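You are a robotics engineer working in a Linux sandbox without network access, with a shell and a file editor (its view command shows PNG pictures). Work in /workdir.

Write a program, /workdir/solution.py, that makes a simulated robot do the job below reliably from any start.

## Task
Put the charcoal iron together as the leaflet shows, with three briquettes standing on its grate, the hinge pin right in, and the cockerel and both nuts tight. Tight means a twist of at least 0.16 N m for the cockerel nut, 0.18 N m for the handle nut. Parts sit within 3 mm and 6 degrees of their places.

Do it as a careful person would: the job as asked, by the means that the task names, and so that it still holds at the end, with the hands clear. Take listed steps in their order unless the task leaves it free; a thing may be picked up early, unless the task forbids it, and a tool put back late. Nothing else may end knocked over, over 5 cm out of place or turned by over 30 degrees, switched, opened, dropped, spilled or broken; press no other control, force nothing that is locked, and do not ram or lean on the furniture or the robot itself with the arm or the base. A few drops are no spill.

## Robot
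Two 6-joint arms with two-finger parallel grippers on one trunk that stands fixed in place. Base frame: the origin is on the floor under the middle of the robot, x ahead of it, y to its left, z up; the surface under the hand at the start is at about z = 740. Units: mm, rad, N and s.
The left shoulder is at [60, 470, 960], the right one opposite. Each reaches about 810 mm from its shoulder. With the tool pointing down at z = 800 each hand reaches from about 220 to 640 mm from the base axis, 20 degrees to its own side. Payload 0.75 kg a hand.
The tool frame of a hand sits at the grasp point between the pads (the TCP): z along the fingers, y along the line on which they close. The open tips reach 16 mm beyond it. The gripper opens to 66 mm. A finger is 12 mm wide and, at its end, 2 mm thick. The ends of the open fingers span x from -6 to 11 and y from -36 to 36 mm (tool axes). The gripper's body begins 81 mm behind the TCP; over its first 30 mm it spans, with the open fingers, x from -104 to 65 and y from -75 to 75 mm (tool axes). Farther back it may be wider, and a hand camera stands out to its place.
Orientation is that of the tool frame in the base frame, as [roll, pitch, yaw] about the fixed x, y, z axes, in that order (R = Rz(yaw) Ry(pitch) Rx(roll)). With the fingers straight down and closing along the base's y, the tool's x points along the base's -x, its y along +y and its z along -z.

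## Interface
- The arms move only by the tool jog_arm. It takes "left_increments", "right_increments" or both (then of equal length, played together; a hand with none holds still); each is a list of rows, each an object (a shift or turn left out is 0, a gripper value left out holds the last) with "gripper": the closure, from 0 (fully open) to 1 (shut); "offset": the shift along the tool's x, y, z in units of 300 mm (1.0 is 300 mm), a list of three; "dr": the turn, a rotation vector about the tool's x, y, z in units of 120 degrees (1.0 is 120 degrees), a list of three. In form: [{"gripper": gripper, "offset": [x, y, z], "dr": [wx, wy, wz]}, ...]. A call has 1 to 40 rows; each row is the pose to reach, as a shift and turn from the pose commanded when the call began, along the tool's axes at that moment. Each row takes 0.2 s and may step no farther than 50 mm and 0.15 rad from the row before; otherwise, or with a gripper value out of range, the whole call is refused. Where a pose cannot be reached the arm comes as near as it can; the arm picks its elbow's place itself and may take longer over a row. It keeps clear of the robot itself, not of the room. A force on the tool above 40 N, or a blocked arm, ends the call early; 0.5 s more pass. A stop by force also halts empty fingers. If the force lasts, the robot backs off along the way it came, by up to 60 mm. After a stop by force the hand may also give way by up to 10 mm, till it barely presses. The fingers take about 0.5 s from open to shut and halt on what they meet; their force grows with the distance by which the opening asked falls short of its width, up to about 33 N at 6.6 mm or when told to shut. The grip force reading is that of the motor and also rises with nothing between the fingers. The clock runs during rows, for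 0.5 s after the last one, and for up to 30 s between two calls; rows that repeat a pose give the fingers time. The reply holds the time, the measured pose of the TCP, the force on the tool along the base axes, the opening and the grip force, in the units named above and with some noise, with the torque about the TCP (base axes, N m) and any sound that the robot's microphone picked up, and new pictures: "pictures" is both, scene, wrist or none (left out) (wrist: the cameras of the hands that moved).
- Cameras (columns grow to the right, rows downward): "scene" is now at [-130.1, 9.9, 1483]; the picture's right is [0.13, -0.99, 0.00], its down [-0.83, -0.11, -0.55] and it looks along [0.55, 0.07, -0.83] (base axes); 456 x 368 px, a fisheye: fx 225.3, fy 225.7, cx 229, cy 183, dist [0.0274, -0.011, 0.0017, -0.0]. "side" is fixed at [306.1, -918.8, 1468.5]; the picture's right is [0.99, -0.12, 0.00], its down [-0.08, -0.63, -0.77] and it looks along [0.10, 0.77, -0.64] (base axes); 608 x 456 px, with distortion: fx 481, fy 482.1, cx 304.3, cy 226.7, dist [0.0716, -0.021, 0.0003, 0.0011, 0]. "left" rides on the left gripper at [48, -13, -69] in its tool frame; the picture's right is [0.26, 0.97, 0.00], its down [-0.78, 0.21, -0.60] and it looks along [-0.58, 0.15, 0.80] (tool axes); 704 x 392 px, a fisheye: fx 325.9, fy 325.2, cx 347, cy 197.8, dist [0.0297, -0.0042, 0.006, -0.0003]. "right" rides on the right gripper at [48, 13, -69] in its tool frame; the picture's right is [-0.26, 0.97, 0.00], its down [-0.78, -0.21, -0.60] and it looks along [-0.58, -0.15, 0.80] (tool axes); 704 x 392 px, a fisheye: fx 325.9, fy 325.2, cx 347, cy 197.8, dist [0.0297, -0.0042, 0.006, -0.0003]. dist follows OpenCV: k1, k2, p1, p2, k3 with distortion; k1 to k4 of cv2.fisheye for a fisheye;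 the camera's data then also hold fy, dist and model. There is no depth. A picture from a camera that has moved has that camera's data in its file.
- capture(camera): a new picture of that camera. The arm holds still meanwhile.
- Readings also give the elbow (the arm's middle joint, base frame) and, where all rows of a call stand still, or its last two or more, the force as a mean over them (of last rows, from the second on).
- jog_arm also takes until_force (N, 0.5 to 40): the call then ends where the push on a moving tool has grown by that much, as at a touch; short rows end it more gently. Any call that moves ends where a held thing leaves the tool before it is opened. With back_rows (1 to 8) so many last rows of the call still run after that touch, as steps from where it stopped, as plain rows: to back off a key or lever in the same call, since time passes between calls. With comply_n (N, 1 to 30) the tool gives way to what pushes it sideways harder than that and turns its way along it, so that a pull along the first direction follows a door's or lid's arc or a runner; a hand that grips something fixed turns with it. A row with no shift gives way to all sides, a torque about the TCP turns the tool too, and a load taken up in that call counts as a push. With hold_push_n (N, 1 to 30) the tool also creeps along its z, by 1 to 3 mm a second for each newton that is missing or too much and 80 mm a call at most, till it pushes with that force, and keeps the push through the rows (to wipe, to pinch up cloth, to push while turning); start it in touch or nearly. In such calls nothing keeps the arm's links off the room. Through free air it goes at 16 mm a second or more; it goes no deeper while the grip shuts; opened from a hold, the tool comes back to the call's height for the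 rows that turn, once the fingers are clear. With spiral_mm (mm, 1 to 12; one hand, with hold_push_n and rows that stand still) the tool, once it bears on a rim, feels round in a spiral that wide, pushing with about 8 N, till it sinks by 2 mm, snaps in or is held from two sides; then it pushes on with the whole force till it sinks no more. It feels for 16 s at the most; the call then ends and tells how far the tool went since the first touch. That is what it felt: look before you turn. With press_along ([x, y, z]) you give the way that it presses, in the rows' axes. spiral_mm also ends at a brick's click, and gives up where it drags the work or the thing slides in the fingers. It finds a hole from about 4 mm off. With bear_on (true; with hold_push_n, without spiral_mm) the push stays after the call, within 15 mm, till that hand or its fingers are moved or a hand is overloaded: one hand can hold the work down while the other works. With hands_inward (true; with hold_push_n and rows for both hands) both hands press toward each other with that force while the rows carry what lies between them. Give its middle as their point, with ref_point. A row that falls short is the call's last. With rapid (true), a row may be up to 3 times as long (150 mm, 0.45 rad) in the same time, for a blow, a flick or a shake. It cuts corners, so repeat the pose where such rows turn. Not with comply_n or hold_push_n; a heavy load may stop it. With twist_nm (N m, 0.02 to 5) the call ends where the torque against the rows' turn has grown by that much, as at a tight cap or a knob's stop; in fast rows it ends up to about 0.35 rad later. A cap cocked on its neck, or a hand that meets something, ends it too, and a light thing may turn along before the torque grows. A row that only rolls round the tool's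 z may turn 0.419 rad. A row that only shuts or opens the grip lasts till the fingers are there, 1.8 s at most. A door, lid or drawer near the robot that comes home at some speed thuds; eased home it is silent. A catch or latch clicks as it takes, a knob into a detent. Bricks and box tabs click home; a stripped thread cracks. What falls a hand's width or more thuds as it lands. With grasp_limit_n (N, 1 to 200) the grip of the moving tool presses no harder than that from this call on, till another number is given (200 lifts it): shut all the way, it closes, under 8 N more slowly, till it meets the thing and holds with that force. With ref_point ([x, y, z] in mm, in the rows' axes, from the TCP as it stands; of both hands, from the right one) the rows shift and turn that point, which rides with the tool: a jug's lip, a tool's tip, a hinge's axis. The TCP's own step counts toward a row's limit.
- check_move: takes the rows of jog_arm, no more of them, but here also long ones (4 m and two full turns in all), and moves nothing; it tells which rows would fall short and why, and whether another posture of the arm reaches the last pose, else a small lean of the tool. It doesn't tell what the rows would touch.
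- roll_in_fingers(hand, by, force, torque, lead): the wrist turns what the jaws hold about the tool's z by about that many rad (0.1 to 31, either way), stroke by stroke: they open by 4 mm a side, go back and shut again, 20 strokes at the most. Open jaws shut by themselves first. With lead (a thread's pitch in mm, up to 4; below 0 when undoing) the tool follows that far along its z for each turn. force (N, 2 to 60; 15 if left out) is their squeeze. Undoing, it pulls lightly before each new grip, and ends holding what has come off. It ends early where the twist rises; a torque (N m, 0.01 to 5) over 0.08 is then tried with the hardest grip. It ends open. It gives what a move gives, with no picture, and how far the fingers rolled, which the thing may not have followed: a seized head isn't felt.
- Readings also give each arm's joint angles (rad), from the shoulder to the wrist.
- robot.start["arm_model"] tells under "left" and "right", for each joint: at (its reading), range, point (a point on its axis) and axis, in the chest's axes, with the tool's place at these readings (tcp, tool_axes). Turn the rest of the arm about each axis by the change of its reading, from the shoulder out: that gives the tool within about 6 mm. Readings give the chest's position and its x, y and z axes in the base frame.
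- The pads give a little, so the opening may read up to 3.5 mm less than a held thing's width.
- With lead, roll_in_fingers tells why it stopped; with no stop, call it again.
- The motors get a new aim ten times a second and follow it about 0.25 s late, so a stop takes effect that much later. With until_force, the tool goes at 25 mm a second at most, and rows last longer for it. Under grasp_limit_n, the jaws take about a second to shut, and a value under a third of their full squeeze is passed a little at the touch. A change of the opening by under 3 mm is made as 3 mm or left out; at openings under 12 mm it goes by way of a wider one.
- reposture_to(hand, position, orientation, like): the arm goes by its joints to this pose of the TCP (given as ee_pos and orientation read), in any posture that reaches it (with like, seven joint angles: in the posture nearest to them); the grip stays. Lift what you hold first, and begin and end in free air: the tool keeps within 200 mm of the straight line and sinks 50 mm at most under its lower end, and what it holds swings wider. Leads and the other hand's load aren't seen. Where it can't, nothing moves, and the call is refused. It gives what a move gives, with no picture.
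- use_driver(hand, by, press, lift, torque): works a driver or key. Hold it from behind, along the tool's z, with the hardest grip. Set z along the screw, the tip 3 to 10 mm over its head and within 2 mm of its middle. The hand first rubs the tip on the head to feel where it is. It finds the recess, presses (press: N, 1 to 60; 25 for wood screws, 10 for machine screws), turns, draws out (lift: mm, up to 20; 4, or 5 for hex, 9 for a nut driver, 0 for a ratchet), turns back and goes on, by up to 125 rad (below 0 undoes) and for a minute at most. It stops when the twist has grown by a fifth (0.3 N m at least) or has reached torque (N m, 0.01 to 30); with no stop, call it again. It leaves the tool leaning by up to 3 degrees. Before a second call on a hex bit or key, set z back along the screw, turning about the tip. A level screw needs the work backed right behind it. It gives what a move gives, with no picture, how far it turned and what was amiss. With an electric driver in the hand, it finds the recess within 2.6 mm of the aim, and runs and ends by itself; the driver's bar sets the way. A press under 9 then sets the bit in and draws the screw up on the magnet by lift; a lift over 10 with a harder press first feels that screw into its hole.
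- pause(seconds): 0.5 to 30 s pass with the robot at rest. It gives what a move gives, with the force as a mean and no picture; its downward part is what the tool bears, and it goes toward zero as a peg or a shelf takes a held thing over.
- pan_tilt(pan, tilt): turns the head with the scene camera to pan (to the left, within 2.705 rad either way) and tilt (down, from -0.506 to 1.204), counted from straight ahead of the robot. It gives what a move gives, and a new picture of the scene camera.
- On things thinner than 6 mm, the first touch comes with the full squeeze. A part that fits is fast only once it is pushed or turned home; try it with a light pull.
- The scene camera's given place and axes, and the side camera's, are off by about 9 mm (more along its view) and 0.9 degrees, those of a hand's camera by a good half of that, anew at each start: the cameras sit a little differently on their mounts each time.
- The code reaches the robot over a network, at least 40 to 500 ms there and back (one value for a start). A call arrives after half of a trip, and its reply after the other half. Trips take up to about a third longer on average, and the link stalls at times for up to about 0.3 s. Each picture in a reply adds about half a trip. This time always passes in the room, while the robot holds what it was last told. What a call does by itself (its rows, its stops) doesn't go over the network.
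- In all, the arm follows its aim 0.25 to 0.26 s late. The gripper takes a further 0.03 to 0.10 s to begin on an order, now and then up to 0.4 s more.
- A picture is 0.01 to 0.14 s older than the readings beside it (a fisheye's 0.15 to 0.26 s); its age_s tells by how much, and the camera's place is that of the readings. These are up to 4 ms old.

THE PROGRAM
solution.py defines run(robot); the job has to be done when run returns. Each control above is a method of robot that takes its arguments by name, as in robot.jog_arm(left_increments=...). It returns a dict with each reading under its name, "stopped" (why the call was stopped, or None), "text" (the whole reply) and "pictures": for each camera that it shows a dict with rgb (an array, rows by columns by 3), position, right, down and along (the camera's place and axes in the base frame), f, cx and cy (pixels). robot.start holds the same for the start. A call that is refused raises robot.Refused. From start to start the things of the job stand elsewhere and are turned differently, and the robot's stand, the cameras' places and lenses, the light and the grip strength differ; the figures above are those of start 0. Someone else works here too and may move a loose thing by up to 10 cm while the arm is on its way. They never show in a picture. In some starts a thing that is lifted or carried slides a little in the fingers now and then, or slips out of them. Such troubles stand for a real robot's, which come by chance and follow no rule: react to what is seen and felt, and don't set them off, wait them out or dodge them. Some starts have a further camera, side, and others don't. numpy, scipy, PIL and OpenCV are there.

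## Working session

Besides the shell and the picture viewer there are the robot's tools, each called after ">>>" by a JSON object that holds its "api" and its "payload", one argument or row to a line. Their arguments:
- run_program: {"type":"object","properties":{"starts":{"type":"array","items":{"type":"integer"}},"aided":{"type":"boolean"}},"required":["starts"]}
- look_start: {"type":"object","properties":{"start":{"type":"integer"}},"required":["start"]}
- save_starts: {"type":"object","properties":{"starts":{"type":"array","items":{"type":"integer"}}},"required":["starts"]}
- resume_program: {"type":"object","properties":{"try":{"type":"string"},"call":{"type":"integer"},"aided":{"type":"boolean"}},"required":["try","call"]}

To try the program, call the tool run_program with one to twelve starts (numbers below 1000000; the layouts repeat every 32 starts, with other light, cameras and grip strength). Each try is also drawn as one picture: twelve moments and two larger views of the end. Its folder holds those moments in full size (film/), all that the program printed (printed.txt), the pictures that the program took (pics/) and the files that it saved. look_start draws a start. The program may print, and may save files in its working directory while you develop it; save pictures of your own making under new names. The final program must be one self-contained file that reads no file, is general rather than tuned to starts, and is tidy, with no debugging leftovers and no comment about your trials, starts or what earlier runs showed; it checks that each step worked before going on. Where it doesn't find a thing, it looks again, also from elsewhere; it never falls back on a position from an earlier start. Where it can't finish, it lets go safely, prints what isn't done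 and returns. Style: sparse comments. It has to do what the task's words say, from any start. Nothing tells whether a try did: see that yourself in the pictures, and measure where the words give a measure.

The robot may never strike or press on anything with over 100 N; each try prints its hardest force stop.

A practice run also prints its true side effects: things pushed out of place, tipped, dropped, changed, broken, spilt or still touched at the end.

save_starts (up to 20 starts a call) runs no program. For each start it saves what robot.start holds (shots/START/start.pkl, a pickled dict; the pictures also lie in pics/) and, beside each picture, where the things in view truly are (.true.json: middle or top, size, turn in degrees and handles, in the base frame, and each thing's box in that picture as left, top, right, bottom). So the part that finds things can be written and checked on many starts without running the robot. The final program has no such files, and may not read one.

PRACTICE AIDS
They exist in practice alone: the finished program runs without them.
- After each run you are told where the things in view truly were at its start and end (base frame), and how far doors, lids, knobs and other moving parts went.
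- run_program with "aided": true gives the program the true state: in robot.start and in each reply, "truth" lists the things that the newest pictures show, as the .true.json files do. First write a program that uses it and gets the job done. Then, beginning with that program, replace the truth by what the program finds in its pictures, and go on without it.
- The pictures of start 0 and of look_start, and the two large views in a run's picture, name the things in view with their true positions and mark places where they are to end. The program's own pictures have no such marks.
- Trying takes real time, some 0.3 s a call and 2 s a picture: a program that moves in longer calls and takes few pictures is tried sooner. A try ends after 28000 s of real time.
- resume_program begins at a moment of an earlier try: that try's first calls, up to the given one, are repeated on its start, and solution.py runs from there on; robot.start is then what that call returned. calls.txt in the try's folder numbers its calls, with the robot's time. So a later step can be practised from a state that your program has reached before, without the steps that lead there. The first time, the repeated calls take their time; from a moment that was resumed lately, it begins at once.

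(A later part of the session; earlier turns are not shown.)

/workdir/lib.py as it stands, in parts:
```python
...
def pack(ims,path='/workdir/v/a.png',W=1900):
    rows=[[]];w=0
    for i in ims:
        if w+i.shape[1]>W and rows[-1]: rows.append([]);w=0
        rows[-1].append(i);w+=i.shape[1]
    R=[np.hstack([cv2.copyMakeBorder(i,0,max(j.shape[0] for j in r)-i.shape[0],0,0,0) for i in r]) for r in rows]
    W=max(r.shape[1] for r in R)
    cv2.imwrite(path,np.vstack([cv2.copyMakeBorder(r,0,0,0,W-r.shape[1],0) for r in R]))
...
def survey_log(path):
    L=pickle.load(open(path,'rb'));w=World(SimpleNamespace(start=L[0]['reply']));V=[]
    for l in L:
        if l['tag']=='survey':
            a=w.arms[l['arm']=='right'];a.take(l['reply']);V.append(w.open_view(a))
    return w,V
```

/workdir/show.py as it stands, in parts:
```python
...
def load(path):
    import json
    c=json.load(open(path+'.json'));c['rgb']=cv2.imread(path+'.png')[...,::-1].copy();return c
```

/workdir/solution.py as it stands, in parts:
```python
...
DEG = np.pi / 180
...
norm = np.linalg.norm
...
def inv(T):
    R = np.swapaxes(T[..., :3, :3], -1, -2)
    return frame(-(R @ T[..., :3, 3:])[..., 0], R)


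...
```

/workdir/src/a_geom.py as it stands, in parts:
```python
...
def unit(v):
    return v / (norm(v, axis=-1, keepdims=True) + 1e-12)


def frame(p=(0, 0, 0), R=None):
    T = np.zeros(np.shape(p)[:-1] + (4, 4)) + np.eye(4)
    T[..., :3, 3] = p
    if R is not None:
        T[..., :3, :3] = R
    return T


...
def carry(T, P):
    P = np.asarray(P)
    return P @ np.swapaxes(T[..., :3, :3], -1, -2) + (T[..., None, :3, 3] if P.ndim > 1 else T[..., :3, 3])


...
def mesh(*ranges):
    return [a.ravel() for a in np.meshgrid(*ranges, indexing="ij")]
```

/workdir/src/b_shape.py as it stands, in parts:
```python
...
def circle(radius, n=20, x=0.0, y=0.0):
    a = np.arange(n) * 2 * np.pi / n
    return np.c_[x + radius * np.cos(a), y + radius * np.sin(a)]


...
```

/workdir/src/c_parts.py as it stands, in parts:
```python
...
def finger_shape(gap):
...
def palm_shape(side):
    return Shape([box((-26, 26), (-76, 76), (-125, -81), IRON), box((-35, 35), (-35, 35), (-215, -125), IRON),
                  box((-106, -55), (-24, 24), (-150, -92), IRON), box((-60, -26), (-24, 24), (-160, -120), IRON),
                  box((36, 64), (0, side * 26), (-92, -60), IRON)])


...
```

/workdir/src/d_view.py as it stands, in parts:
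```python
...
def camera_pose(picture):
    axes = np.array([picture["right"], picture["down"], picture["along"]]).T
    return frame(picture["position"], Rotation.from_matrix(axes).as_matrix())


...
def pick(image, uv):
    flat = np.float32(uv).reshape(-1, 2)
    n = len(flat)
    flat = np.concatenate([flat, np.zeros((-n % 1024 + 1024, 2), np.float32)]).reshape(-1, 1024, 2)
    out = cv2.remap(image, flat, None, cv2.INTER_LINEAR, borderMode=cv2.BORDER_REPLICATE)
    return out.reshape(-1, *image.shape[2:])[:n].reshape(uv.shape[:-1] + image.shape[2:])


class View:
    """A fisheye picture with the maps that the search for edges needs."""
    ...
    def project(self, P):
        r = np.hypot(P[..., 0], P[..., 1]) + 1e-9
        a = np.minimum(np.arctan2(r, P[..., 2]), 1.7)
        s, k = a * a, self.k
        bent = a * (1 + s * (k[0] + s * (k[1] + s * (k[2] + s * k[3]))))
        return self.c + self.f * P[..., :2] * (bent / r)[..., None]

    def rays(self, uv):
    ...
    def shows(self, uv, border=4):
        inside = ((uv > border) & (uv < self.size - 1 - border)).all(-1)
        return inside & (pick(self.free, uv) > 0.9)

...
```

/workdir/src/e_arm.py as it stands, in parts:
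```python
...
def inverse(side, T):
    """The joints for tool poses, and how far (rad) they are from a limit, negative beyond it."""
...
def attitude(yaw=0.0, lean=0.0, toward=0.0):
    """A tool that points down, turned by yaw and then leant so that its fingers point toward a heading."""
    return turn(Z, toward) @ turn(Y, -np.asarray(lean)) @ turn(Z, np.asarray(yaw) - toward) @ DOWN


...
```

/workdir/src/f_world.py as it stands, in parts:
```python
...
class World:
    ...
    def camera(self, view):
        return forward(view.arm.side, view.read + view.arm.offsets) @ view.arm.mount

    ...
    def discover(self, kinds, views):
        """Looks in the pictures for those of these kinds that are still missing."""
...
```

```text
    [ 705. -106.  770.] 36 briquette 0.43 [710.85 -97.58 756.44] 0.32
    [717. 281. 770.] 33 briquette 0.85 [719.47 280.06 761.9 ] 0.81
    [717. 281. 770.] 33 briquette 0.82 [719.56 280.32 761.9 ] 0.8
    [717. 281. 770.] 33 briquette 0.76 [718.68 279.32 762.01] 0.5
    [717. 281. 770.] 33 briquette 0.75 [719.63 280.11 761.89] 0.81
    [717. 281. 770.] 33 briquette 0.75 [719.51 279.85 761.89] 0.81
    [717. 281. 770.] 33 briquette 0.68 [718.99 279.21 762.  ] 0.53
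    [567. 275. 770.] 30 briquette 0.89 [565.33 271.6  761.9 ] 0.82
    [567. 275. 770.] 30 briquette 0.88 [565.29 271.64 761.91] 0.82
    [567. 275. 770.] 30 briquette 0.82 [563.85 272.72 762.08] 0.5
    [567. 275. 770.] 30 briquette 0.78 [565.37 271.62 761.91] 0.82
    [567. 275. 770.] 30 briquette 0.76 [565.3  271.64 761.9 ] 0.82
    [567. 275. 770.] 30 briquette 0.65 [565.31 271.76 761.9 ] 0.83
    [747. 131. 770.] 28 briquette 0.38 [738.52 114.23 756.45] 0.0
    [747. 131. 770.] 28 briquette 0.37 [738.56 114.2  756.45] 0.0
    [747. 131. 770.] 28 briquette 0.35 [742.55 108.86 756.45] 0.0
    [747. 131. 770.] 28 briquette 0.34 [763.25 132.9  756.45] 0.0
    [747. 131. 770.] 28 briquette 0.34 [763.34 127.87 762.  ] 0.0
    [747. 131. 770.] 28 briquette 0.33 [767.82 136.62 756.45] 0.0
    [507. 197. 770.] 27 briquette 0.81 [505.88 193.09 761.93] 0.83
    [507. 197. 770.] 27 briquette 0.78 [505.88 193.09 761.93] 0.83
    [507. 197. 770.] 27 briquette 0.72 [505.87 193.07 761.92] 0.83
    [507. 197. 770.] 27 briquette 0.72 [505.91 193.11 761.92] 0.79
    [507. 197. 770.] 27 briquette 0.69 [505.88 193.11 761.94] 0.82
    [507. 197. 770.] 27 briquette 0.67 [505.88 192.99 761.96] 0.76
['briquette'] 11.8
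    [ 726. -364.  752.] 34 nut 0.81 [ 713.62 -361.72  747.41] 0.25
    [ 726. -364.  752.] 34 shutter 0.81 [ 731.72 -363.63  746.32] 0.72
    [ 726. -364.  752.] 34 shutter 0.75 [ 731.84 -363.38  746.3 ] 0.71
    [ 726. -364.  752.] 34 shutter 0.73 [ 731.77 -363.64  746.31] 0.72
    [ 726. -364.  752.] 34 shutter 0.71 [ 731.83 -363.33  746.3 ] 0.72
    [ 726. -364.  752.] 34 shutter 0.69 [ 733.05 -364.24  746.24] 0.38
    [ 582. -409.  752.] 16 nut 0.95 [ 581.58 -407.92  747.58] 0.72
    [ 582. -409.  752.] 16 nut 0.94 [ 581.59 -407.9   747.57] 0.72
    [ 582. -409.  752.] 16 cockerel 0.63 [ 581.62 -406.05  767.47] 0.26
    [ 582. -409.  752.] 16 cockerel 0.62 [ 582.  -409.   766.9] 0.0
    [ 582. -409.  752.] 16 cockerel 0.6 [ 583.86 -410.29  766.9 ] 0.0
    [ 582. -409.  752.] 16 cockerel 0.6 [ 582.  -409.   766.9] 0.0
    [ 498. -508.  752.] 16 nut 0.96 [ 499.04 -508.83  747.44] 0.67
    [ 498. -508.  752.] 16 nut 0.96 [ 499.01 -508.85  747.44] 0.66
    [ 498. -508.  752.] 16 cockerel 0.62 [ 496.86 -508.87  767.02] 0.24
    [ 498. -508.  752.] 16 cockerel 0.61 [ 498.39 -508.73  767.24] 0.23
    [ 498. -508.  752.] 16 cockerel 0.6 [ 496.44 -506.72  766.73] 0.21
    [ 498. -508.  752.] 16 cockerel 0.53 [ 499.22 -511.18  766.9 ] 0.0
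    [ 261. -196.  752.] 16 cockerel 0.84 [ 259.48 -195.05  748.52] 0.67
    [ 261. -196.  752.] 16 cockerel 0.82 [ 259.5  -195.05  748.47] 0.66
    [ 261. -196.  752.] 16 cockerel 0.71 [ 259.44 -194.84  748.91] 0.46
    [ 261. -196.  752.] 16 cockerel 0.69 [ 259.56 -194.8   749.  ] 0.45
    [ 261. -196.  752.] 16 cockerel 0.62 [ 259.11 -178.48  767.6 ] 0.2
    [ 261. -196.  752.] 16 cockerel 0.6 [ 254.24 -202.17  766.9 ] 0.0
    [750. -85. 752.] 10 hinge pin 0.48 [715.94 -85.41 748.  ] 0.0
    [750. -85. 752.] 10 hinge pin 0.45 [717.8  -89.76 748.  ] 0.0
    [750. -85. 752.] 10 hinge pin 0.43 [768.76 -80.89 747.86] 0.23
    [750. -85. 752.] 10 hinge pin 0.37 [716.4  -91.22 748.  ] 0.0
    [750. -85. 752.] 10 hinge pin 0.37 [729.69 -76.71 748.  ] 0.0
    [750. -85. 752.] 10 hinge pin 0.36 [716.42 -91.18 748.  ] 0.0
    [ 402. -388.  752.] 9 hinge pin 0.81 [ 446.91 -385.4   756.54] 0.55
    [ 402. -388.  752.] 9 hinge pin 0.46 [ 444.16 -387.11  757.14] 0.34
    [ 402. -388.  752.] 9 hinge pin 0.42 [ 446.81 -385.41  756.57] 0.55
    [ 402. -388.  752.] 9 hinge pin 0.3 [ 434.99 -350.91  756.  ] 0.0
['hinge pin', 'cockerel', 'shutter', 'nut'] 16.0
    [828.  17. 752.] 136 short sleeve 0.42 [836.48   1.48 750.  ] 0.0
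    [828.  17. 752.] 136 short sleeve 0.41 [836.47   1.41 748.1 ] 0.0
    [828.  17. 752.] 136 long sleeve 0.4 [821.55  13.94 748.1 ] 0.0
    [828.  17. 752.] 136 long sleeve 0.39 [827.95  -0.58 748.1 ] 0.0
    [828.  17. 752.] 136 long sleeve 0.39 [821.55  13.95 748.1 ] 0.0
    [828.  17. 752.] 136 short sleeve 0.39 [815.63  21.93 748.1 ] 0.0
    [ 828. -211.  752.] 113 short sleeve 0.3 [ 819.1  -218.84  748.1 ] 0.0
    [ 828. -211.  752.] 113 long sleeve 0.3 [ 814.97 -222.78  759.  ] 0.0
    [ 828. -211.  752.] 113 long sleeve 0.3 [ 814.61 -222.72  748.1 ] 0.0
    [ 828. -211.  752.] 113 short sleeve 0.3 [ 819.12 -218.87  748.1 ] 0.0
    [ 828. -211.  752.] 113 short sleeve 0.3 [ 819.12 -218.87  748.1 ] 0.0
    [ 717. -127.  752.] 70 long sleeve 0.49 [ 691.74 -135.75  748.1 ] 0.33
    [ 717. -127.  752.] 70 long sleeve 0.47 [ 692.79 -137.88  748.06] 0.35
    [ 717. -127.  752.] 70 long sleeve 0.45 [ 692.77 -137.68  748.08] 0.34
    [ 717. -127.  752.] 70 long sleeve 0.44 [ 692.76 -137.71  748.07] 0.35
    [ 717. -127.  752.] 70 long sleeve 0.41 [ 746.43 -116.95  748.1 ] 0.0
    [ 717. -127.  752.] 70 long sleeve 0.39 [ 703.22 -124.94  748.1 ] 0.0
    [ 225. -670.  752.] 56 long sleeve 0.55 [ 211.3  -664.46  748.11] 0.26
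    [ 225. -670.  752.] 56 long sleeve 0.49 [ 214.93 -653.73  759.  ] 0.23
    [ 225. -670.  752.] 56 long sleeve 0.48 [ 225.99 -652.24  748.1 ] 0.0
    [ 225. -670.  752.] 56 short sleeve 0.4 [ 232.55 -655.94  748.1 ] 0.0
    [ 225. -670.  752.] 56 short sleeve 0.4 [ 230.47 -656.33  748.1 ] 0.0
    [ 225. -670.  752.] 56 short sleeve 0.4 [ 213.65 -659.61  748.1 ] 0.0
    [ 477. -670.  752.] 49 long sleeve 0.56 [ 465.55 -660.3   748.1 ] 0.27
    [ 477. -670.  752.] 49 long sleeve 0.49 [ 493.12 -658.67  748.1 ] 0.0
    [ 477. -670.  752.] 49 short sleeve 0.48 [ 475.78 -661.19  748.1 ] 0.0
    [ 477. -670.  752.] 49 short sleeve 0.47 [ 486.91 -656.65  750.  ] 0.0
    [ 477. -670.  752.] 49 short sleeve 0.47 [ 491.18 -656.5   748.1 ] 0.0
    [ 477. -670.  752.] 49 long sleeve 0.45 [ 489.76 -653.44  748.1 ] 0.29
    [ 285. -670.  752.] 45 long sleeve 0.48 [ 270.92 -654.57  748.1 ] 0.28
    [ 285. -670.  752.] 45 long sleeve 0.43 [ 278.03 -655.34  748.1 ] 0.0
    [ 285. -670.  752.] 45 short sleeve 0.42 [ 279.16 -655.57  748.1 ] 0.0
    [ 285. -670.  752.] 45 short sleeve 0.42 [ 304.89 -655.81  748.1 ] 0.0
    [ 285. -670.  752.] 45 short sleeve 0.4 [ 281.21 -655.3   748.1 ] 0.0
    [ 285. -670.  752.] 45 short sleeve 0.4 [ 281.26 -655.28  748.1 ] 0.0
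    [ 318. -670.  752.] 45 long sleeve 0.43 [ 321.18 -655.01  748.1 ] 0.0
    [ 318. -670.  752.] 45 short sleeve 0.4 [ 336.09 -656.39  748.1 ] 0.0
    [ 318. -670.  752.] 45 short sleeve 0.38 [ 336.07 -656.38  748.1 ] 0.0
    [ 318. -670.  752.] 45 short sleeve 0.37 [ 335.57 -658.8   748.1 ] 0.0
    [ 318. -670.  752.] 45 long sleeve 0.36 [ 301.21 -658.96  748.1 ] 0.0
    [ 318. -670.  752.] 45 long sleeve 0.35 [ 308.31 -655.96  748.1 ] 0.0
    [ 351. -670.  752.] 45 long sleeve 0.51 [ 362.95 -681.14  748.1 ] 0.0
    [ 351. -670.  752.] 45 long sleeve 0.5 [ 359.34 -683.46  759.  ] 0.0
    [ 351. -670.  752.] 45 short sleeve 0.48 [ 362.93 -681.13  748.1 ] 0.0
    [ 351. -670.  752.] 45 long sleeve 0.46 [ 356.64 -655.28  748.1 ] 0.0
    [ 351. -670.  752.] 45 short sleeve 0.44 [ 362.88 -681.03  750.  ] 0.0
    [ 351. -670.  752.] 45 short sleeve 0.44 [ 360.09 -681.37  748.1 ] 0.0
    [ 516. -670.  752.] 45 long sleeve 0.52 [ 533.47 -660.29  748.1 ] 0.2
    [ 516. -670.  752.] 45 short sleeve 0.51 [ 504.73 -657.14  750.  ] 0.0
    [ 516. -670.  752.] 45 long sleeve 0.48 [ 533.1  -659.19  748.1 ] 0.0
    [ 516. -670.  752.] 45 short sleeve 0.47 [ 519.03 -656.99  748.1 ] 0.0
    [ 516. -670.  752.] 45 short sleeve 0.47 [ 516.99 -656.99  748.1 ] 0.0
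    [ 516. -670.  752.] 45 long sleeve 0.46 [ 506.57 -659.17  748.1 ] 0.0
    [225. 425. 752.] 40 long sleeve 0.49 [236.25 433.78 748.1 ] 0.18
    [225. 425. 752.] 40 short sleeve 0.46 [235.94 426.81 748.1 ] 0.0
    [225. 425. 752.] 40 short sleeve 0.43 [235.77 423.35 748.1 ] 0.0
    [225. 425. 752.] 40 short sleeve 0.43 [235.93 426.82 748.1 ] 0.0
    [225. 425. 752.] 40 long sleeve 0.43 [235.59 419.88 748.1 ] 0.0
    [225. 425. 752.] 40 long sleeve 0.42 [235.42 416.46 748.1 ] 0.0
    [ 579. -670.  752.] 39 long sleeve 0.62 [ 573.54 -660.29  748.1 ] 0.22
    [ 579. -670.  752.] 39 short sleeve 0.54 [ 573.93 -660.19  748.1 ] 0.23
    [ 579. -670.  752.] 39 short sleeve 0.54 [ 589.23 -657.57  750.  ] 0.0
    [ 579. -670.  752.] 39 short sleeve 0.5 [ 581.32 -659.33  748.1 ] 0.0
    [ 579. -670.  752.] 39 long sleeve 0.47 [ 589.31 -657.53  748.1 ] 0.0
    [ 579. -670.  752.] 39 long sleeve 0.46 [ 585.41 -656.07  747.96] 0.35
    [ 609. -670.  752.] 39 long sleeve 0.63 [ 603.02 -660.18  748.1 ] 0.26
    [ 609. -670.  752.] 39 short sleeve 0.56 [ 605.13 -659.05  748.1 ] 0.0
    [ 609. -670.  752.] 39 short sleeve 0.52 [ 619.06 -657.72  750.  ] 0.0
    [ 609. -670.  752.] 39 short sleeve 0.5 [ 613.11 -659.45  748.1 ] 0.0
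    [ 609. -670.  752.] 39 long sleeve 0.47 [ 625.15 -658.02  748.1 ] 0.0
    [ 609. -670.  752.] 39 long sleeve 0.46 [ 593.23 -658.53  748.1 ] 0.0
    [ 225. -442.  752.] 39 long sleeve 0.48 [ 233.59 -457.5   748.1 ] 0.0
    [ 225. -442.  752.] 39 long sleeve 0.46 [ 228.8  -451.07  748.1 ] 0.14
    [ 225. -442.  752.] 39 short sleeve 0.42 [ 234.78 -446.04  748.1 ] 0.0
    [ 225. -442.  752.] 39 short sleeve 0.42 [ 234.3  -432.22  748.1 ] 0.0
    [ 225. -442.  752.] 39 short sleeve 0.42 [ 228.15 -451.4   748.1 ] 0.0
    [ 225. -442.  752.] 39 long sleeve 0.41 [ 233.4  -457.56  748.1 ] 0.0
    [ 726. -265.  752.] 38 long sleeve 0.57 [ 717.08 -273.56  748.12] 0.48
    [ 726. -265.  752.] 38 long sleeve 0.57 [ 732.74 -281.47  748.11] 0.35
    [ 726. -265.  752.] 38 long sleeve 0.52 [ 717.04 -273.48  748.11] 0.48
    [ 726. -265.  752.] 38 long sleeve 0.51 [ 717.03 -273.42  748.12] 0.48
    [ 726. -265.  752.] 38 short sleeve 0.48 [ 717.04 -274.26  748.09] 0.34
    [ 726. -265.  752.] 38 long sleeve 0.47 [ 717.04 -273.52  748.11] 0.47
    [300. 668. 752.] 35 long sleeve 0.44 [283.17 656.83 748.1 ] 0.0
    [300. 668. 752.] 35 short sleeve 0.42 [285.86 659.21 748.1 ] 0.0
    [300. 668. 752.] 35 short sleeve 0.41 [289.94 656.35 748.1 ] 0.0
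    [300. 668. 752.] 35 short sleeve 0.41 [286.57 656.6  748.1 ] 0.0
    [300. 668. 752.] 35 long sleeve 0.39 [279.76 669.82 748.1 ] 0.0
    [300. 668. 752.] 35 long sleeve 0.38 [279.75 669.81 748.1 ] 0.0
    [225. -97. 752.] 28 long sleeve 0.56 [230.86 -88.42 748.11] 0.2
    [225. -97. 752.] 28 long sleeve 0.48 [ 228.31 -109.04  748.09] 0.28
    [225. -97. 752.] 28 long sleeve 0.47 [216.92 -78.31 748.11] 0.24
    [225. -97. 752.] 28 short sleeve 0.46 [ 230.7  -100.24  748.11] 0.22
    [225. -97. 752.] 28 short sleeve 0.45 [227.78 -93.9  748.1 ] 0.0
    [225. -97. 752.] 28 long sleeve 0.44 [216.86 -78.35 748.1 ] 0.24
    [396. 668. 752.] 23 short sleeve 0.34 [383.66 666.38 748.1 ] 0.0
    [396. 668. 752.] 23 short sleeve 0.34 [383.25 668.79 750.  ] 0.0
    [396. 668. 752.] 23 short sleeve 0.34 [384.12 664.02 748.1 ] 0.0
    [396. 668. 752.] 23 long sleeve 0.34 [390.48 670.65 748.1 ] 0.0
    [396. 668. 752.] 23 long sleeve 0.33 [376.   678.78 748.1 ] 0.0
    [396. 668. 752.] 23 long sleeve 0.33 [377.47 671.47 748.1 ] 0.0
    [ 225. -541.  752.] 22 long sleeve 0.48 [ 228.93 -539.36  748.1 ] 0.31
    [ 225. -541.  752.] 22 short sleeve 0.43 [ 228.48 -536.53  748.1 ] 0.0
    [ 225. -541.  752.] 22 short sleeve 0.4 [ 228.87 -540.46  750.  ] 0.0
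    [ 225. -541.  752.] 22 short sleeve 0.39 [ 226.  -550.9  748.1] 0.0
    [ 225. -541.  752.] 22 long sleeve 0.39 [ 228.43 -556.1   759.  ] 0.0
    [ 225. -541.  752.] 22 long sleeve 0.35 [ 228.84 -525.46  748.1 ] 0.4
    [ 225. -604.  752.] 21 short sleeve 0.71 [ 229.33 -608.53  748.09] 0.51
    [ 225. -604.  752.] 21 short sleeve 0.69 [ 229.88 -608.66  750.  ] 0.35
    [ 225. -604.  752.] 21 short sleeve 0.68 [ 229.22 -608.48  748.1 ] 0.46
    [ 225. -604.  752.] 21 long sleeve 0.67 [ 229.14 -599.56  748.09] 0.5
    [ 225. -604.  752.] 21 long sleeve 0.59 [ 230.65 -600.92  759.  ] 0.0
    [ 225. -604.  752.] 21 long sleeve 0.53 [ 230.87 -599.6   748.1 ] 0.34
    [429. 668. 752.] 18 short sleeve 0.33 [421.05 659.28 748.1 ] 0.0
    [429. 668. 752.] 18 long sleeve 0.33 [414.32 659.91 759.  ] 0.0
    [429. 668. 752.] 18 short sleeve 0.33 [416.64 657.25 748.1 ] 0.0
    [429. 668. 752.] 18 short sleeve 0.33 [425.77 659.1  748.1 ] 0.0
    [429. 668. 752.] 18 long sleeve 0.33 [413.92 659.55 748.1 ] 0.0
    [429. 668. 752.] 18 long sleeve 0.33 [421.41 657.01 748.1 ] 0.0
    [ 225. -184.  752.] 16 long sleeve 0.49 [ 227.86 -194.    748.1 ] 0.0
    [ 225. -184.  752.] 16 short sleeve 0.44 [ 228.34 -198.82  748.1 ] 0.0
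    [ 225. -184.  752.] 16 long sleeve 0.4 [ 230.59 -204.37  759.  ] 0.13
    [ 225. -184.  752.] 16 short sleeve 0.39 [ 225.66 -181.92  748.1 ] 0.0
    [ 225. -184.  752.] 16 short sleeve 0.39 [ 228.12 -180.36  748.1 ] 0.0
    [ 225. -184.  752.] 16 long sleeve 0.36 [ 224.65 -197.77  748.1 ] 0.0
    [ 225. -172.  752.] 16 long sleeve 0.47 [ 228.43 -186.38  748.1 ] 0.0
    [ 225. -172.  752.] 16 short sleeve 0.45 [ 228.53 -179.64  748.1 ] 0.0
    [ 225. -172.  752.] 16 short sleeve 0.41 [ 228.74 -160.09  750.  ] 0.0
    [ 225. -172.  752.] 16 short sleeve 0.4 [ 225.38 -183.27  748.1 ] 0.0
    [ 225. -172.  752.] 16 long sleeve 0.38 [ 229.29 -158.45  759.  ] 0.0
    [ 225. -172.  752.] 16 long sleeve 0.35 [ 225.63 -169.98  748.1 ] 0.0
    [ 225. -160.  752.] 16 long sleeve 0.48 [ 228.56 -167.43  748.1 ] 0.0
    [ 225. -160.  752.] 16 short sleeve 0.45 [ 228.62 -154.61  748.1 ] 0.0
    [ 225. -160.  752.] 16 short sleeve 0.39 [ 226.18 -162.47  748.1 ] 0.0
    [ 225. -160.  752.] 16 short sleeve 0.39 [ 228.57 -160.97  750.  ] 0.0
    [ 225. -160.  752.] 16 long sleeve 0.38 [ 229.07 -159.03  759.  ] 0.0
    [ 225. -160.  752.] 16 long sleeve 0.35 [ 226.19 -143.56  748.1 ] 0.0
    [225. 584. 752.] 15 long sleeve 0.41 [215.03 587.64 748.1 ] 0.0
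    [225. 584. 752.] 15 short sleeve 0.4 [223.27 588.57 748.1 ] 0.0
    [225. 584. 752.] 15 short sleeve 0.39 [221.25 588.87 748.1 ] 0.0
    [225. 584. 752.] 15 short sleeve 0.39 [221.54 593.19 748.1 ] 0.0
    [225. 584. 752.] 15 long sleeve 0.38 [215.3  591.97 748.1 ] 0.0
    [225. 584. 752.] 15 long sleeve 0.37 [214.9 585.5 748.1] 0.0
    [225. 359. 752.] 11 long sleeve 0.46 [235.26 373.91 748.1 ] 0.0
    [225. 359. 752.] 11 short sleeve 0.43 [234.58 369.64 748.1 ] 0.0
    [225. 359. 752.] 11 short sleeve 0.42 [234.64 369.61 748.1 ] 0.0
    [225. 359. 752.] 11 long sleeve 0.41 [234.05 375.8  748.1 ] 0.0
    [225. 359. 752.] 11 short sleeve 0.41 [234.69 369.6  748.1 ] 0.0
    [225. 359. 752.] 11 long sleeve 0.38 [236.98 359.84 748.1 ] 0.0
    [ 828. -328.  752.] 11 long sleeve 0.52 [ 796.28 -317.94  748.1 ] 0.0
    [ 828. -328.  752.] 11 short sleeve 0.51 [ 804.11 -317.59  748.1 ] 0.0
    [ 828. -328.  752.] 11 short sleeve 0.51 [ 811.89 -320.98  748.1 ] 0.0
    [ 828. -328.  752.] 11 short sleeve 0.51 [ 819.86 -324.44  748.1 ] 0.0
    [ 828. -328.  752.] 11 long sleeve 0.51 [ 836.49 -327.78  748.1 ] 0.0
    [ 828. -328.  752.] 11 long sleeve 0.51 [ 828.  -328.   748.1] 0.0
    [225.  -1. 752.] 9 long sleeve 0.57 [228.93  -8.62 759.  ] 0.22
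    [225.  -1. 752.] 9 short sleeve 0.56 [228.87  -8.6  750.  ] 0.22
    [225.  -1. 752.] 9 short sleeve 0.55 [226.72  -9.5  748.1 ] 0.16
    [225.  -1. 752.] 9 short sleeve 0.55 [229.08   5.95 750.  ] 0.0
    [225.  -1. 752.] 9 short sleeve 0.53 [232.3    8.18 748.1 ] 0.14
    [225.  -1. 752.] 9 short sleeve 0.53 [228.65   7.49 748.1 ] 0.12
    [225.  23. 752.] 9 long sleeve 0.53 [230.4    6.83 759.  ] 0.14
    [225.  23. 752.] 9 short sleeve 0.49 [232.01   8.3  748.1 ] 0.14
    [225.  23. 752.] 9 short sleeve 0.46 [230.65  10.88 748.11] 0.15
    [225.  23. 752.] 9 short sleeve 0.45 [231.85   8.54 748.1 ] 0.12
    [225.  23. 752.] 9 long sleeve 0.45 [218.79  11.47 748.1 ] 0.12
    [225.  23. 752.] 9 long sleeve 0.44 [247.58  20.17 748.1 ] 0.17
    [261. -46. 752.] 9 long sleeve 0.91 [262.67 -45.43 759.01] 0.32
    [261. -46. 752.] 9 short sleeve 0.85 [262.85 -45.03 749.96] 0.53
    [261. -46. 752.] 9 short sleeve 0.56 [253.74 -43.67 750.  ] 0.11
    [261. -46. 752.] 9 short sleeve 0.54 [261.44 -44.28 748.1 ] 0.0
    [261. -46. 752.] 9 short sleeve 0.54 [261.44 -44.28 748.1 ] 0.0
    [261. -46. 752.] 9 short sleeve 0.54 [255.43 -41.35 748.1 ] 0.0
    [ 225. -337.  752.] 8 long sleeve 0.42 [ 234.75 -350.05  748.1 ] 0.0
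    [ 225. -337.  752.] 8 long sleeve 0.41 [ 235.7  -354.49  748.1 ] 0.0
    [ 225. -337.  752.] 8 long sleeve 0.38 [ 235.87 -348.13  748.1 ] 0.0
    [ 225. -337.  752.] 8 long sleeve 0.3 [ 209.36 -340.6   759.  ] 0.0
    [ 225. -337.  752.] 8 long sleeve 0.3 [ 207.09 -329.28  748.1 ] 0.0
    [ 225. -337.  752.] 8 long sleeve 0.3 [ 207.08 -329.23  748.1 ] 0.0
    [ 276. -364.  752.] 7 long sleeve 0.51 [ 275.77 -374.29  759.01] 0.57
    [ 276. -364.  752.] 7 long sleeve 0.42 [ 266.52 -369.46  748.1 ] 0.0
    [ 276. -364.  752.] 7 long sleeve 0.41 [ 266.97 -373.66  748.1 ] 0.0
    [ 276. -364.  752.] 7 long sleeve 0.31 [ 260.69 -366.27  748.1 ] 0.0
    [ 276. -364.  752.] 7 long sleeve 0.31 [ 255.46 -364.99  748.1 ] 0.0
['short sleeve', 'long sleeve'] 22.4
handl0.69 body0.59 lid0.61 grate0.53 shiel0.71 briqu0.81 briqu0.83 briqu0.83 hinge0.55 cocke0.67 shutt0.72 nut0.72 [84. 99.  1.] nut0.67 short0.51 [-156. -341.  -10.] short0.53 long 0.48 [ 321. -235.  -11.] long 0.57 [array([ 0.99,  0.32, -0.31, -2.57, -0.11, -0.46]), array([ 0.48, -0.08,  0.07, -1.39, -0.29, -2.44])]
```

```bash
cd /workdir && cat > t7.py <<'E'
exec(open('/workdir/lib.py').read())
ims=[]
for st in (0,1):
    w,V=survey_log(f'runs/011_start{st}/log.pkl')
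    for f in FAMILIES[:5]: w.discover(f,V)
    y,x=np.meshgrid(np.arange(700,-700,-1.5),np.arange(1000,150,-1.5))
    P=np.dstack([x,y,x*0+740]);acc=0;ws=1e-6
    for v in V:
        Q=carry(inv(w.camera(v)),P);uv=v.project(Q);k=v.shows(uv)*(300/norm(Q,axis=2))**3
        acc=acc+k[...,None]*pick(np.float32(v.rgb),uv);ws=ws+k
    im=np.uint8(acc/ws[...,None])[...,::-1].copy()
    for a in range(200,1000,100):
        for b in range(-600,700,100): cv2.circle(im,(int((700-b)/1.5),int((1000-a)/1.5)),2,(0,0,255),-1)
    ims.append(im)
    pickle.dump([(v.rgb,w.camera(v),v.f,v.c,v.k,v.free) for v in V],open(f'/tmp/cal{st}.pkl','wb'))
    L=pickle.load(open(f'runs/011_start{st}/log.pkl','rb'));ims.append(cv2.resize(L[1]['reply']['pictures']['scene']['rgb'][30:250,50:420,::-1],None,fx=2.5,fy=2.5,interpolation=cv2.INTER_CUBIC))
pack(ims)
E
python3 t7.py
```

```text
(no output)
```

View /workdir/v/a.png

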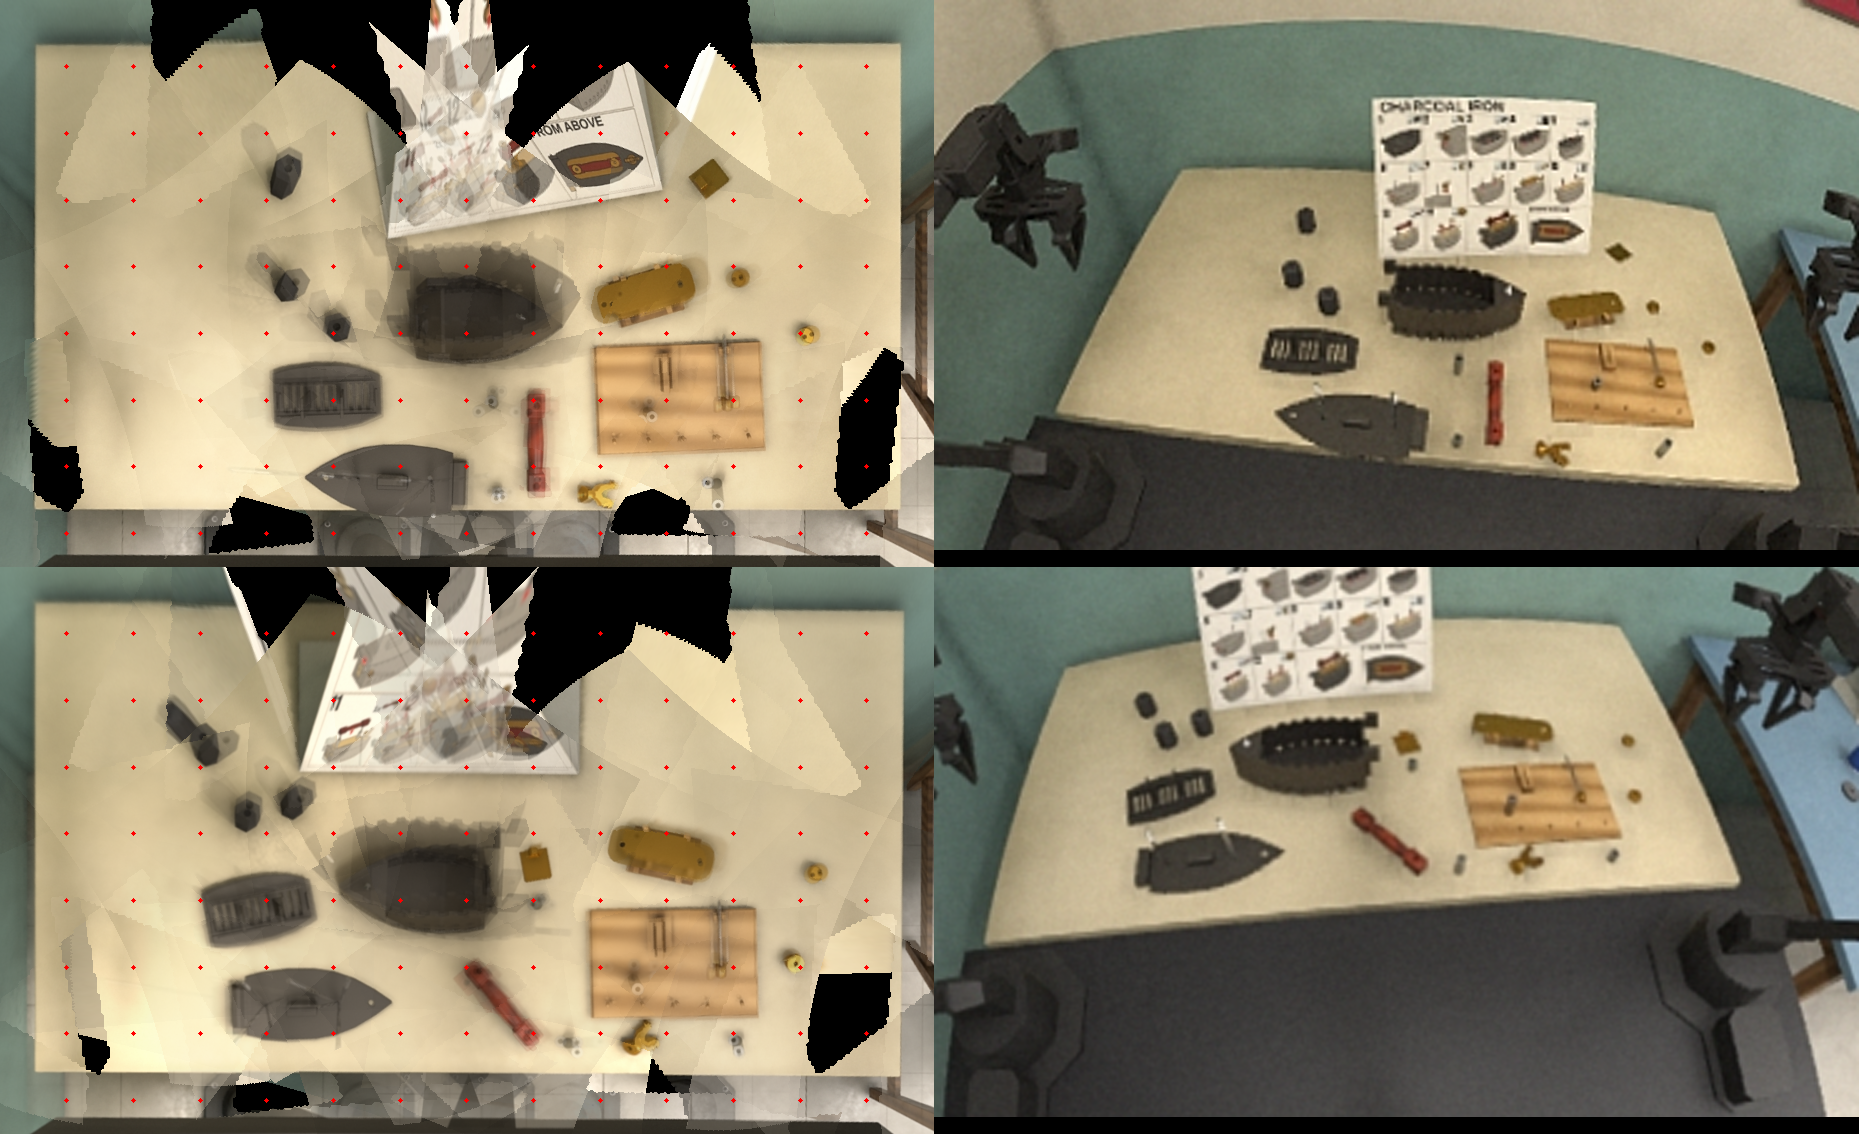

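```bash
cd /workdir && cat > t8.py <<'E'
exec(open('/workdir/lib.py').read())
st=pickle.load(open('shots/0/start.pkl','rb'));L=pickle.load(open('runs/011_start0/log.pkl','rb'))
sc=L[1]['reply']['pictures']['scene'];sd=st['pictures']['side'];v=View(sc)
for a,b in zip([(228.8,132.4),(311.2,131.6),(225.2,69.2),(314.4,70.4)],[(383,170),(507,273),(443,75),(577,168)]):
    r1=camera_pose(sc)[:3,:3]@v.rays(a);u=cv2.undistortPoints(np.float32([[b]]),np.array([[sd['f'],0,sd['cx']],[0,sd['fy'],sd['cy']],[0,0,1]]),np.array(sd['dist']))[0,0]
    r2=camera_pose(sd)[:3,:3]@unit(np.r_[u,1]);t=np.linalg.lstsq(np.c_[r1,-r2],np.subtract(sd['position'],sc['position']),rcond=None)[0];print(sc['position']+r1*t[0],sd['position']+r2*t[1])
w,V=survey_log('runs/011_start0/log.pkl');v=V[8];a=w.arms[1];a.offsets*=0
rng=np.random.default_rng(0);n=30000
C=np.c_[rng.integers(22,60,n)*10,-rng.integers(-5,60,n)*10,rng.integers(96,112,n)*10,rng.integers(-17,18,n)*10,rng.integers(0,5,n)*10,rng.integers(-5,7,n)*30]
T=frame(C[:,:3]*1.)@attitude(*C[:,3:].T);q,sl=inverse(1,T)
H=carry(T,np.r_[palm_shape(1).corners,finger_shape(66).corners]);ok=(sl>.25)&(H[...,0].max(1)<640)&(H[...,2].min(1)>930)&(abs(q[:,3])<1.1)&(abs(q[:,5])<2.2)
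C,T,q=C[ok],T[ok],q[ok];print(len(C))
x,y=mesh(np.arange(240,800,20),np.arange(-640,641,20));P=np.c_[x,y,x*0+750]
free=cv2.erode(v.free,np.ones((25,25)));W=[]
for t in T:
    Q=carry(inv(t@a.mount),P);uv=v.project(Q);d=norm(Q,axis=1);el=((t@a.mount)[2,3]-750)/d
    W.append(v.shows(uv,15)*(pick(free,uv)>.9)*np.clip((400/d)**2,0,1)*np.clip((el-.45)/.25,0,1))
W=np.array(W,np.float32);M=W.reshape(len(W),28,-1)[:,:,::-1].reshape(len(W),-1);W2=W+M
imp=np.where(abs(y)<580,1,.5)*np.where((x>690)&(abs(y)<200),0,1)
S=[0]*7
for it in range(4):
    for k in range(7):
        base=sum(W2[s] for j,s in enumerate(S) if j!=k and (it or j<k))
        S[k]=np.argmax((1-np.exp(-(base+W2)/1.3))@imp)
S=sorted(S,key=lambda s:q[s,5])
for s in S: print(tuple(C[s].tolist()),q[s]/DEG)
print(np.int32(sum(W2[s] for s in S).reshape(28,-1)[::-2,:33:2]*10))
E
python3 t8.py
```

```text
[624.09 108.67 756.44] [644.32 116.78 778.54]
[ 735.83 -302.02  721.41] [ 793.32 -283.44  779.16]
[ 765.37  142.62 1005.74] [ 769.27  144.25 1013.51]
[ 861.37 -264.42 1003.09] [ 863.16 -263.65 1006.33]
13098
(550, -570, 1080, 100, 10, -60) [  -8.42   26.54   48.98   -7.9    98.15 -109.97]
(420, -440, 1050, 90, 20, -120) [ 12.75   8.71  83.16 -14.86 101.62 -78.53]
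(420, -370, 1020, 0, 20, 150) [ 8.93 13.08 82.84 12.59 99.65  9.34]
(310, -290, 1110, 10, 20, 120) [23.03 -9.26 93.12 20.06 98.15 15.55]
(300, -150, 1100, 20, 10, 180) [ 49.36  13.42  65.28   7.95 107.69  31.35]
(480, -270, 1080, -20, 20, 120) [ 17.23  25.28  52.81  20.26 105.54  42.08]
(580, -470, 1040, -140, 40, 30) [ -8.93  11.44  88.    30.94  51.77 117.9 ]
[[ 7 16 25 26 26 27 21 21 22 17 18 21  9  8  9  9  9]
 [13 17 23 24 34 28 25 25 30 33 33 32 19 13 12 11 11]
 [14 15 26 27 37 37 34 34 33 37 36 30 23 22 21 18 19]
 [15 16 16 39 40 40 32 36 35 40 39 30 25 25 26 28 22]
 [16 17 27 35 42 42 34 39 38 36 42 33 37 33 31 27 37]
 [11 30 28 28 37 28 35 40 30 38 49 38 39 35 41 36 39]
 [11 31 32 29 38 28 27 25 40 39 42 40 38 37 37 37 32]
 [11 22 33 33 33 38 37 26 41 40 35 41 39 38 36 40 30]
 [16 22 33 24 25 35 43 26 35 41 36 35 39 39 45 29 31]
 [15 35 48 30 32 43 35 36 36 41 47 45 49 37 38 30 32]
 [21 32 34 47 48 50 42 36 44 45 50 48 38 40 37 29 24]
 [21 31 34 38 39 49 43 44 44 45 36 36 28 27 31 31 22]
 [28 30 33 45 39 41 42 33 34 26 26 31 31 32 33 37 37]
 [18 29 31 43 38 30 24 26 20 22 23 31 31 31 32 34 36]]
```

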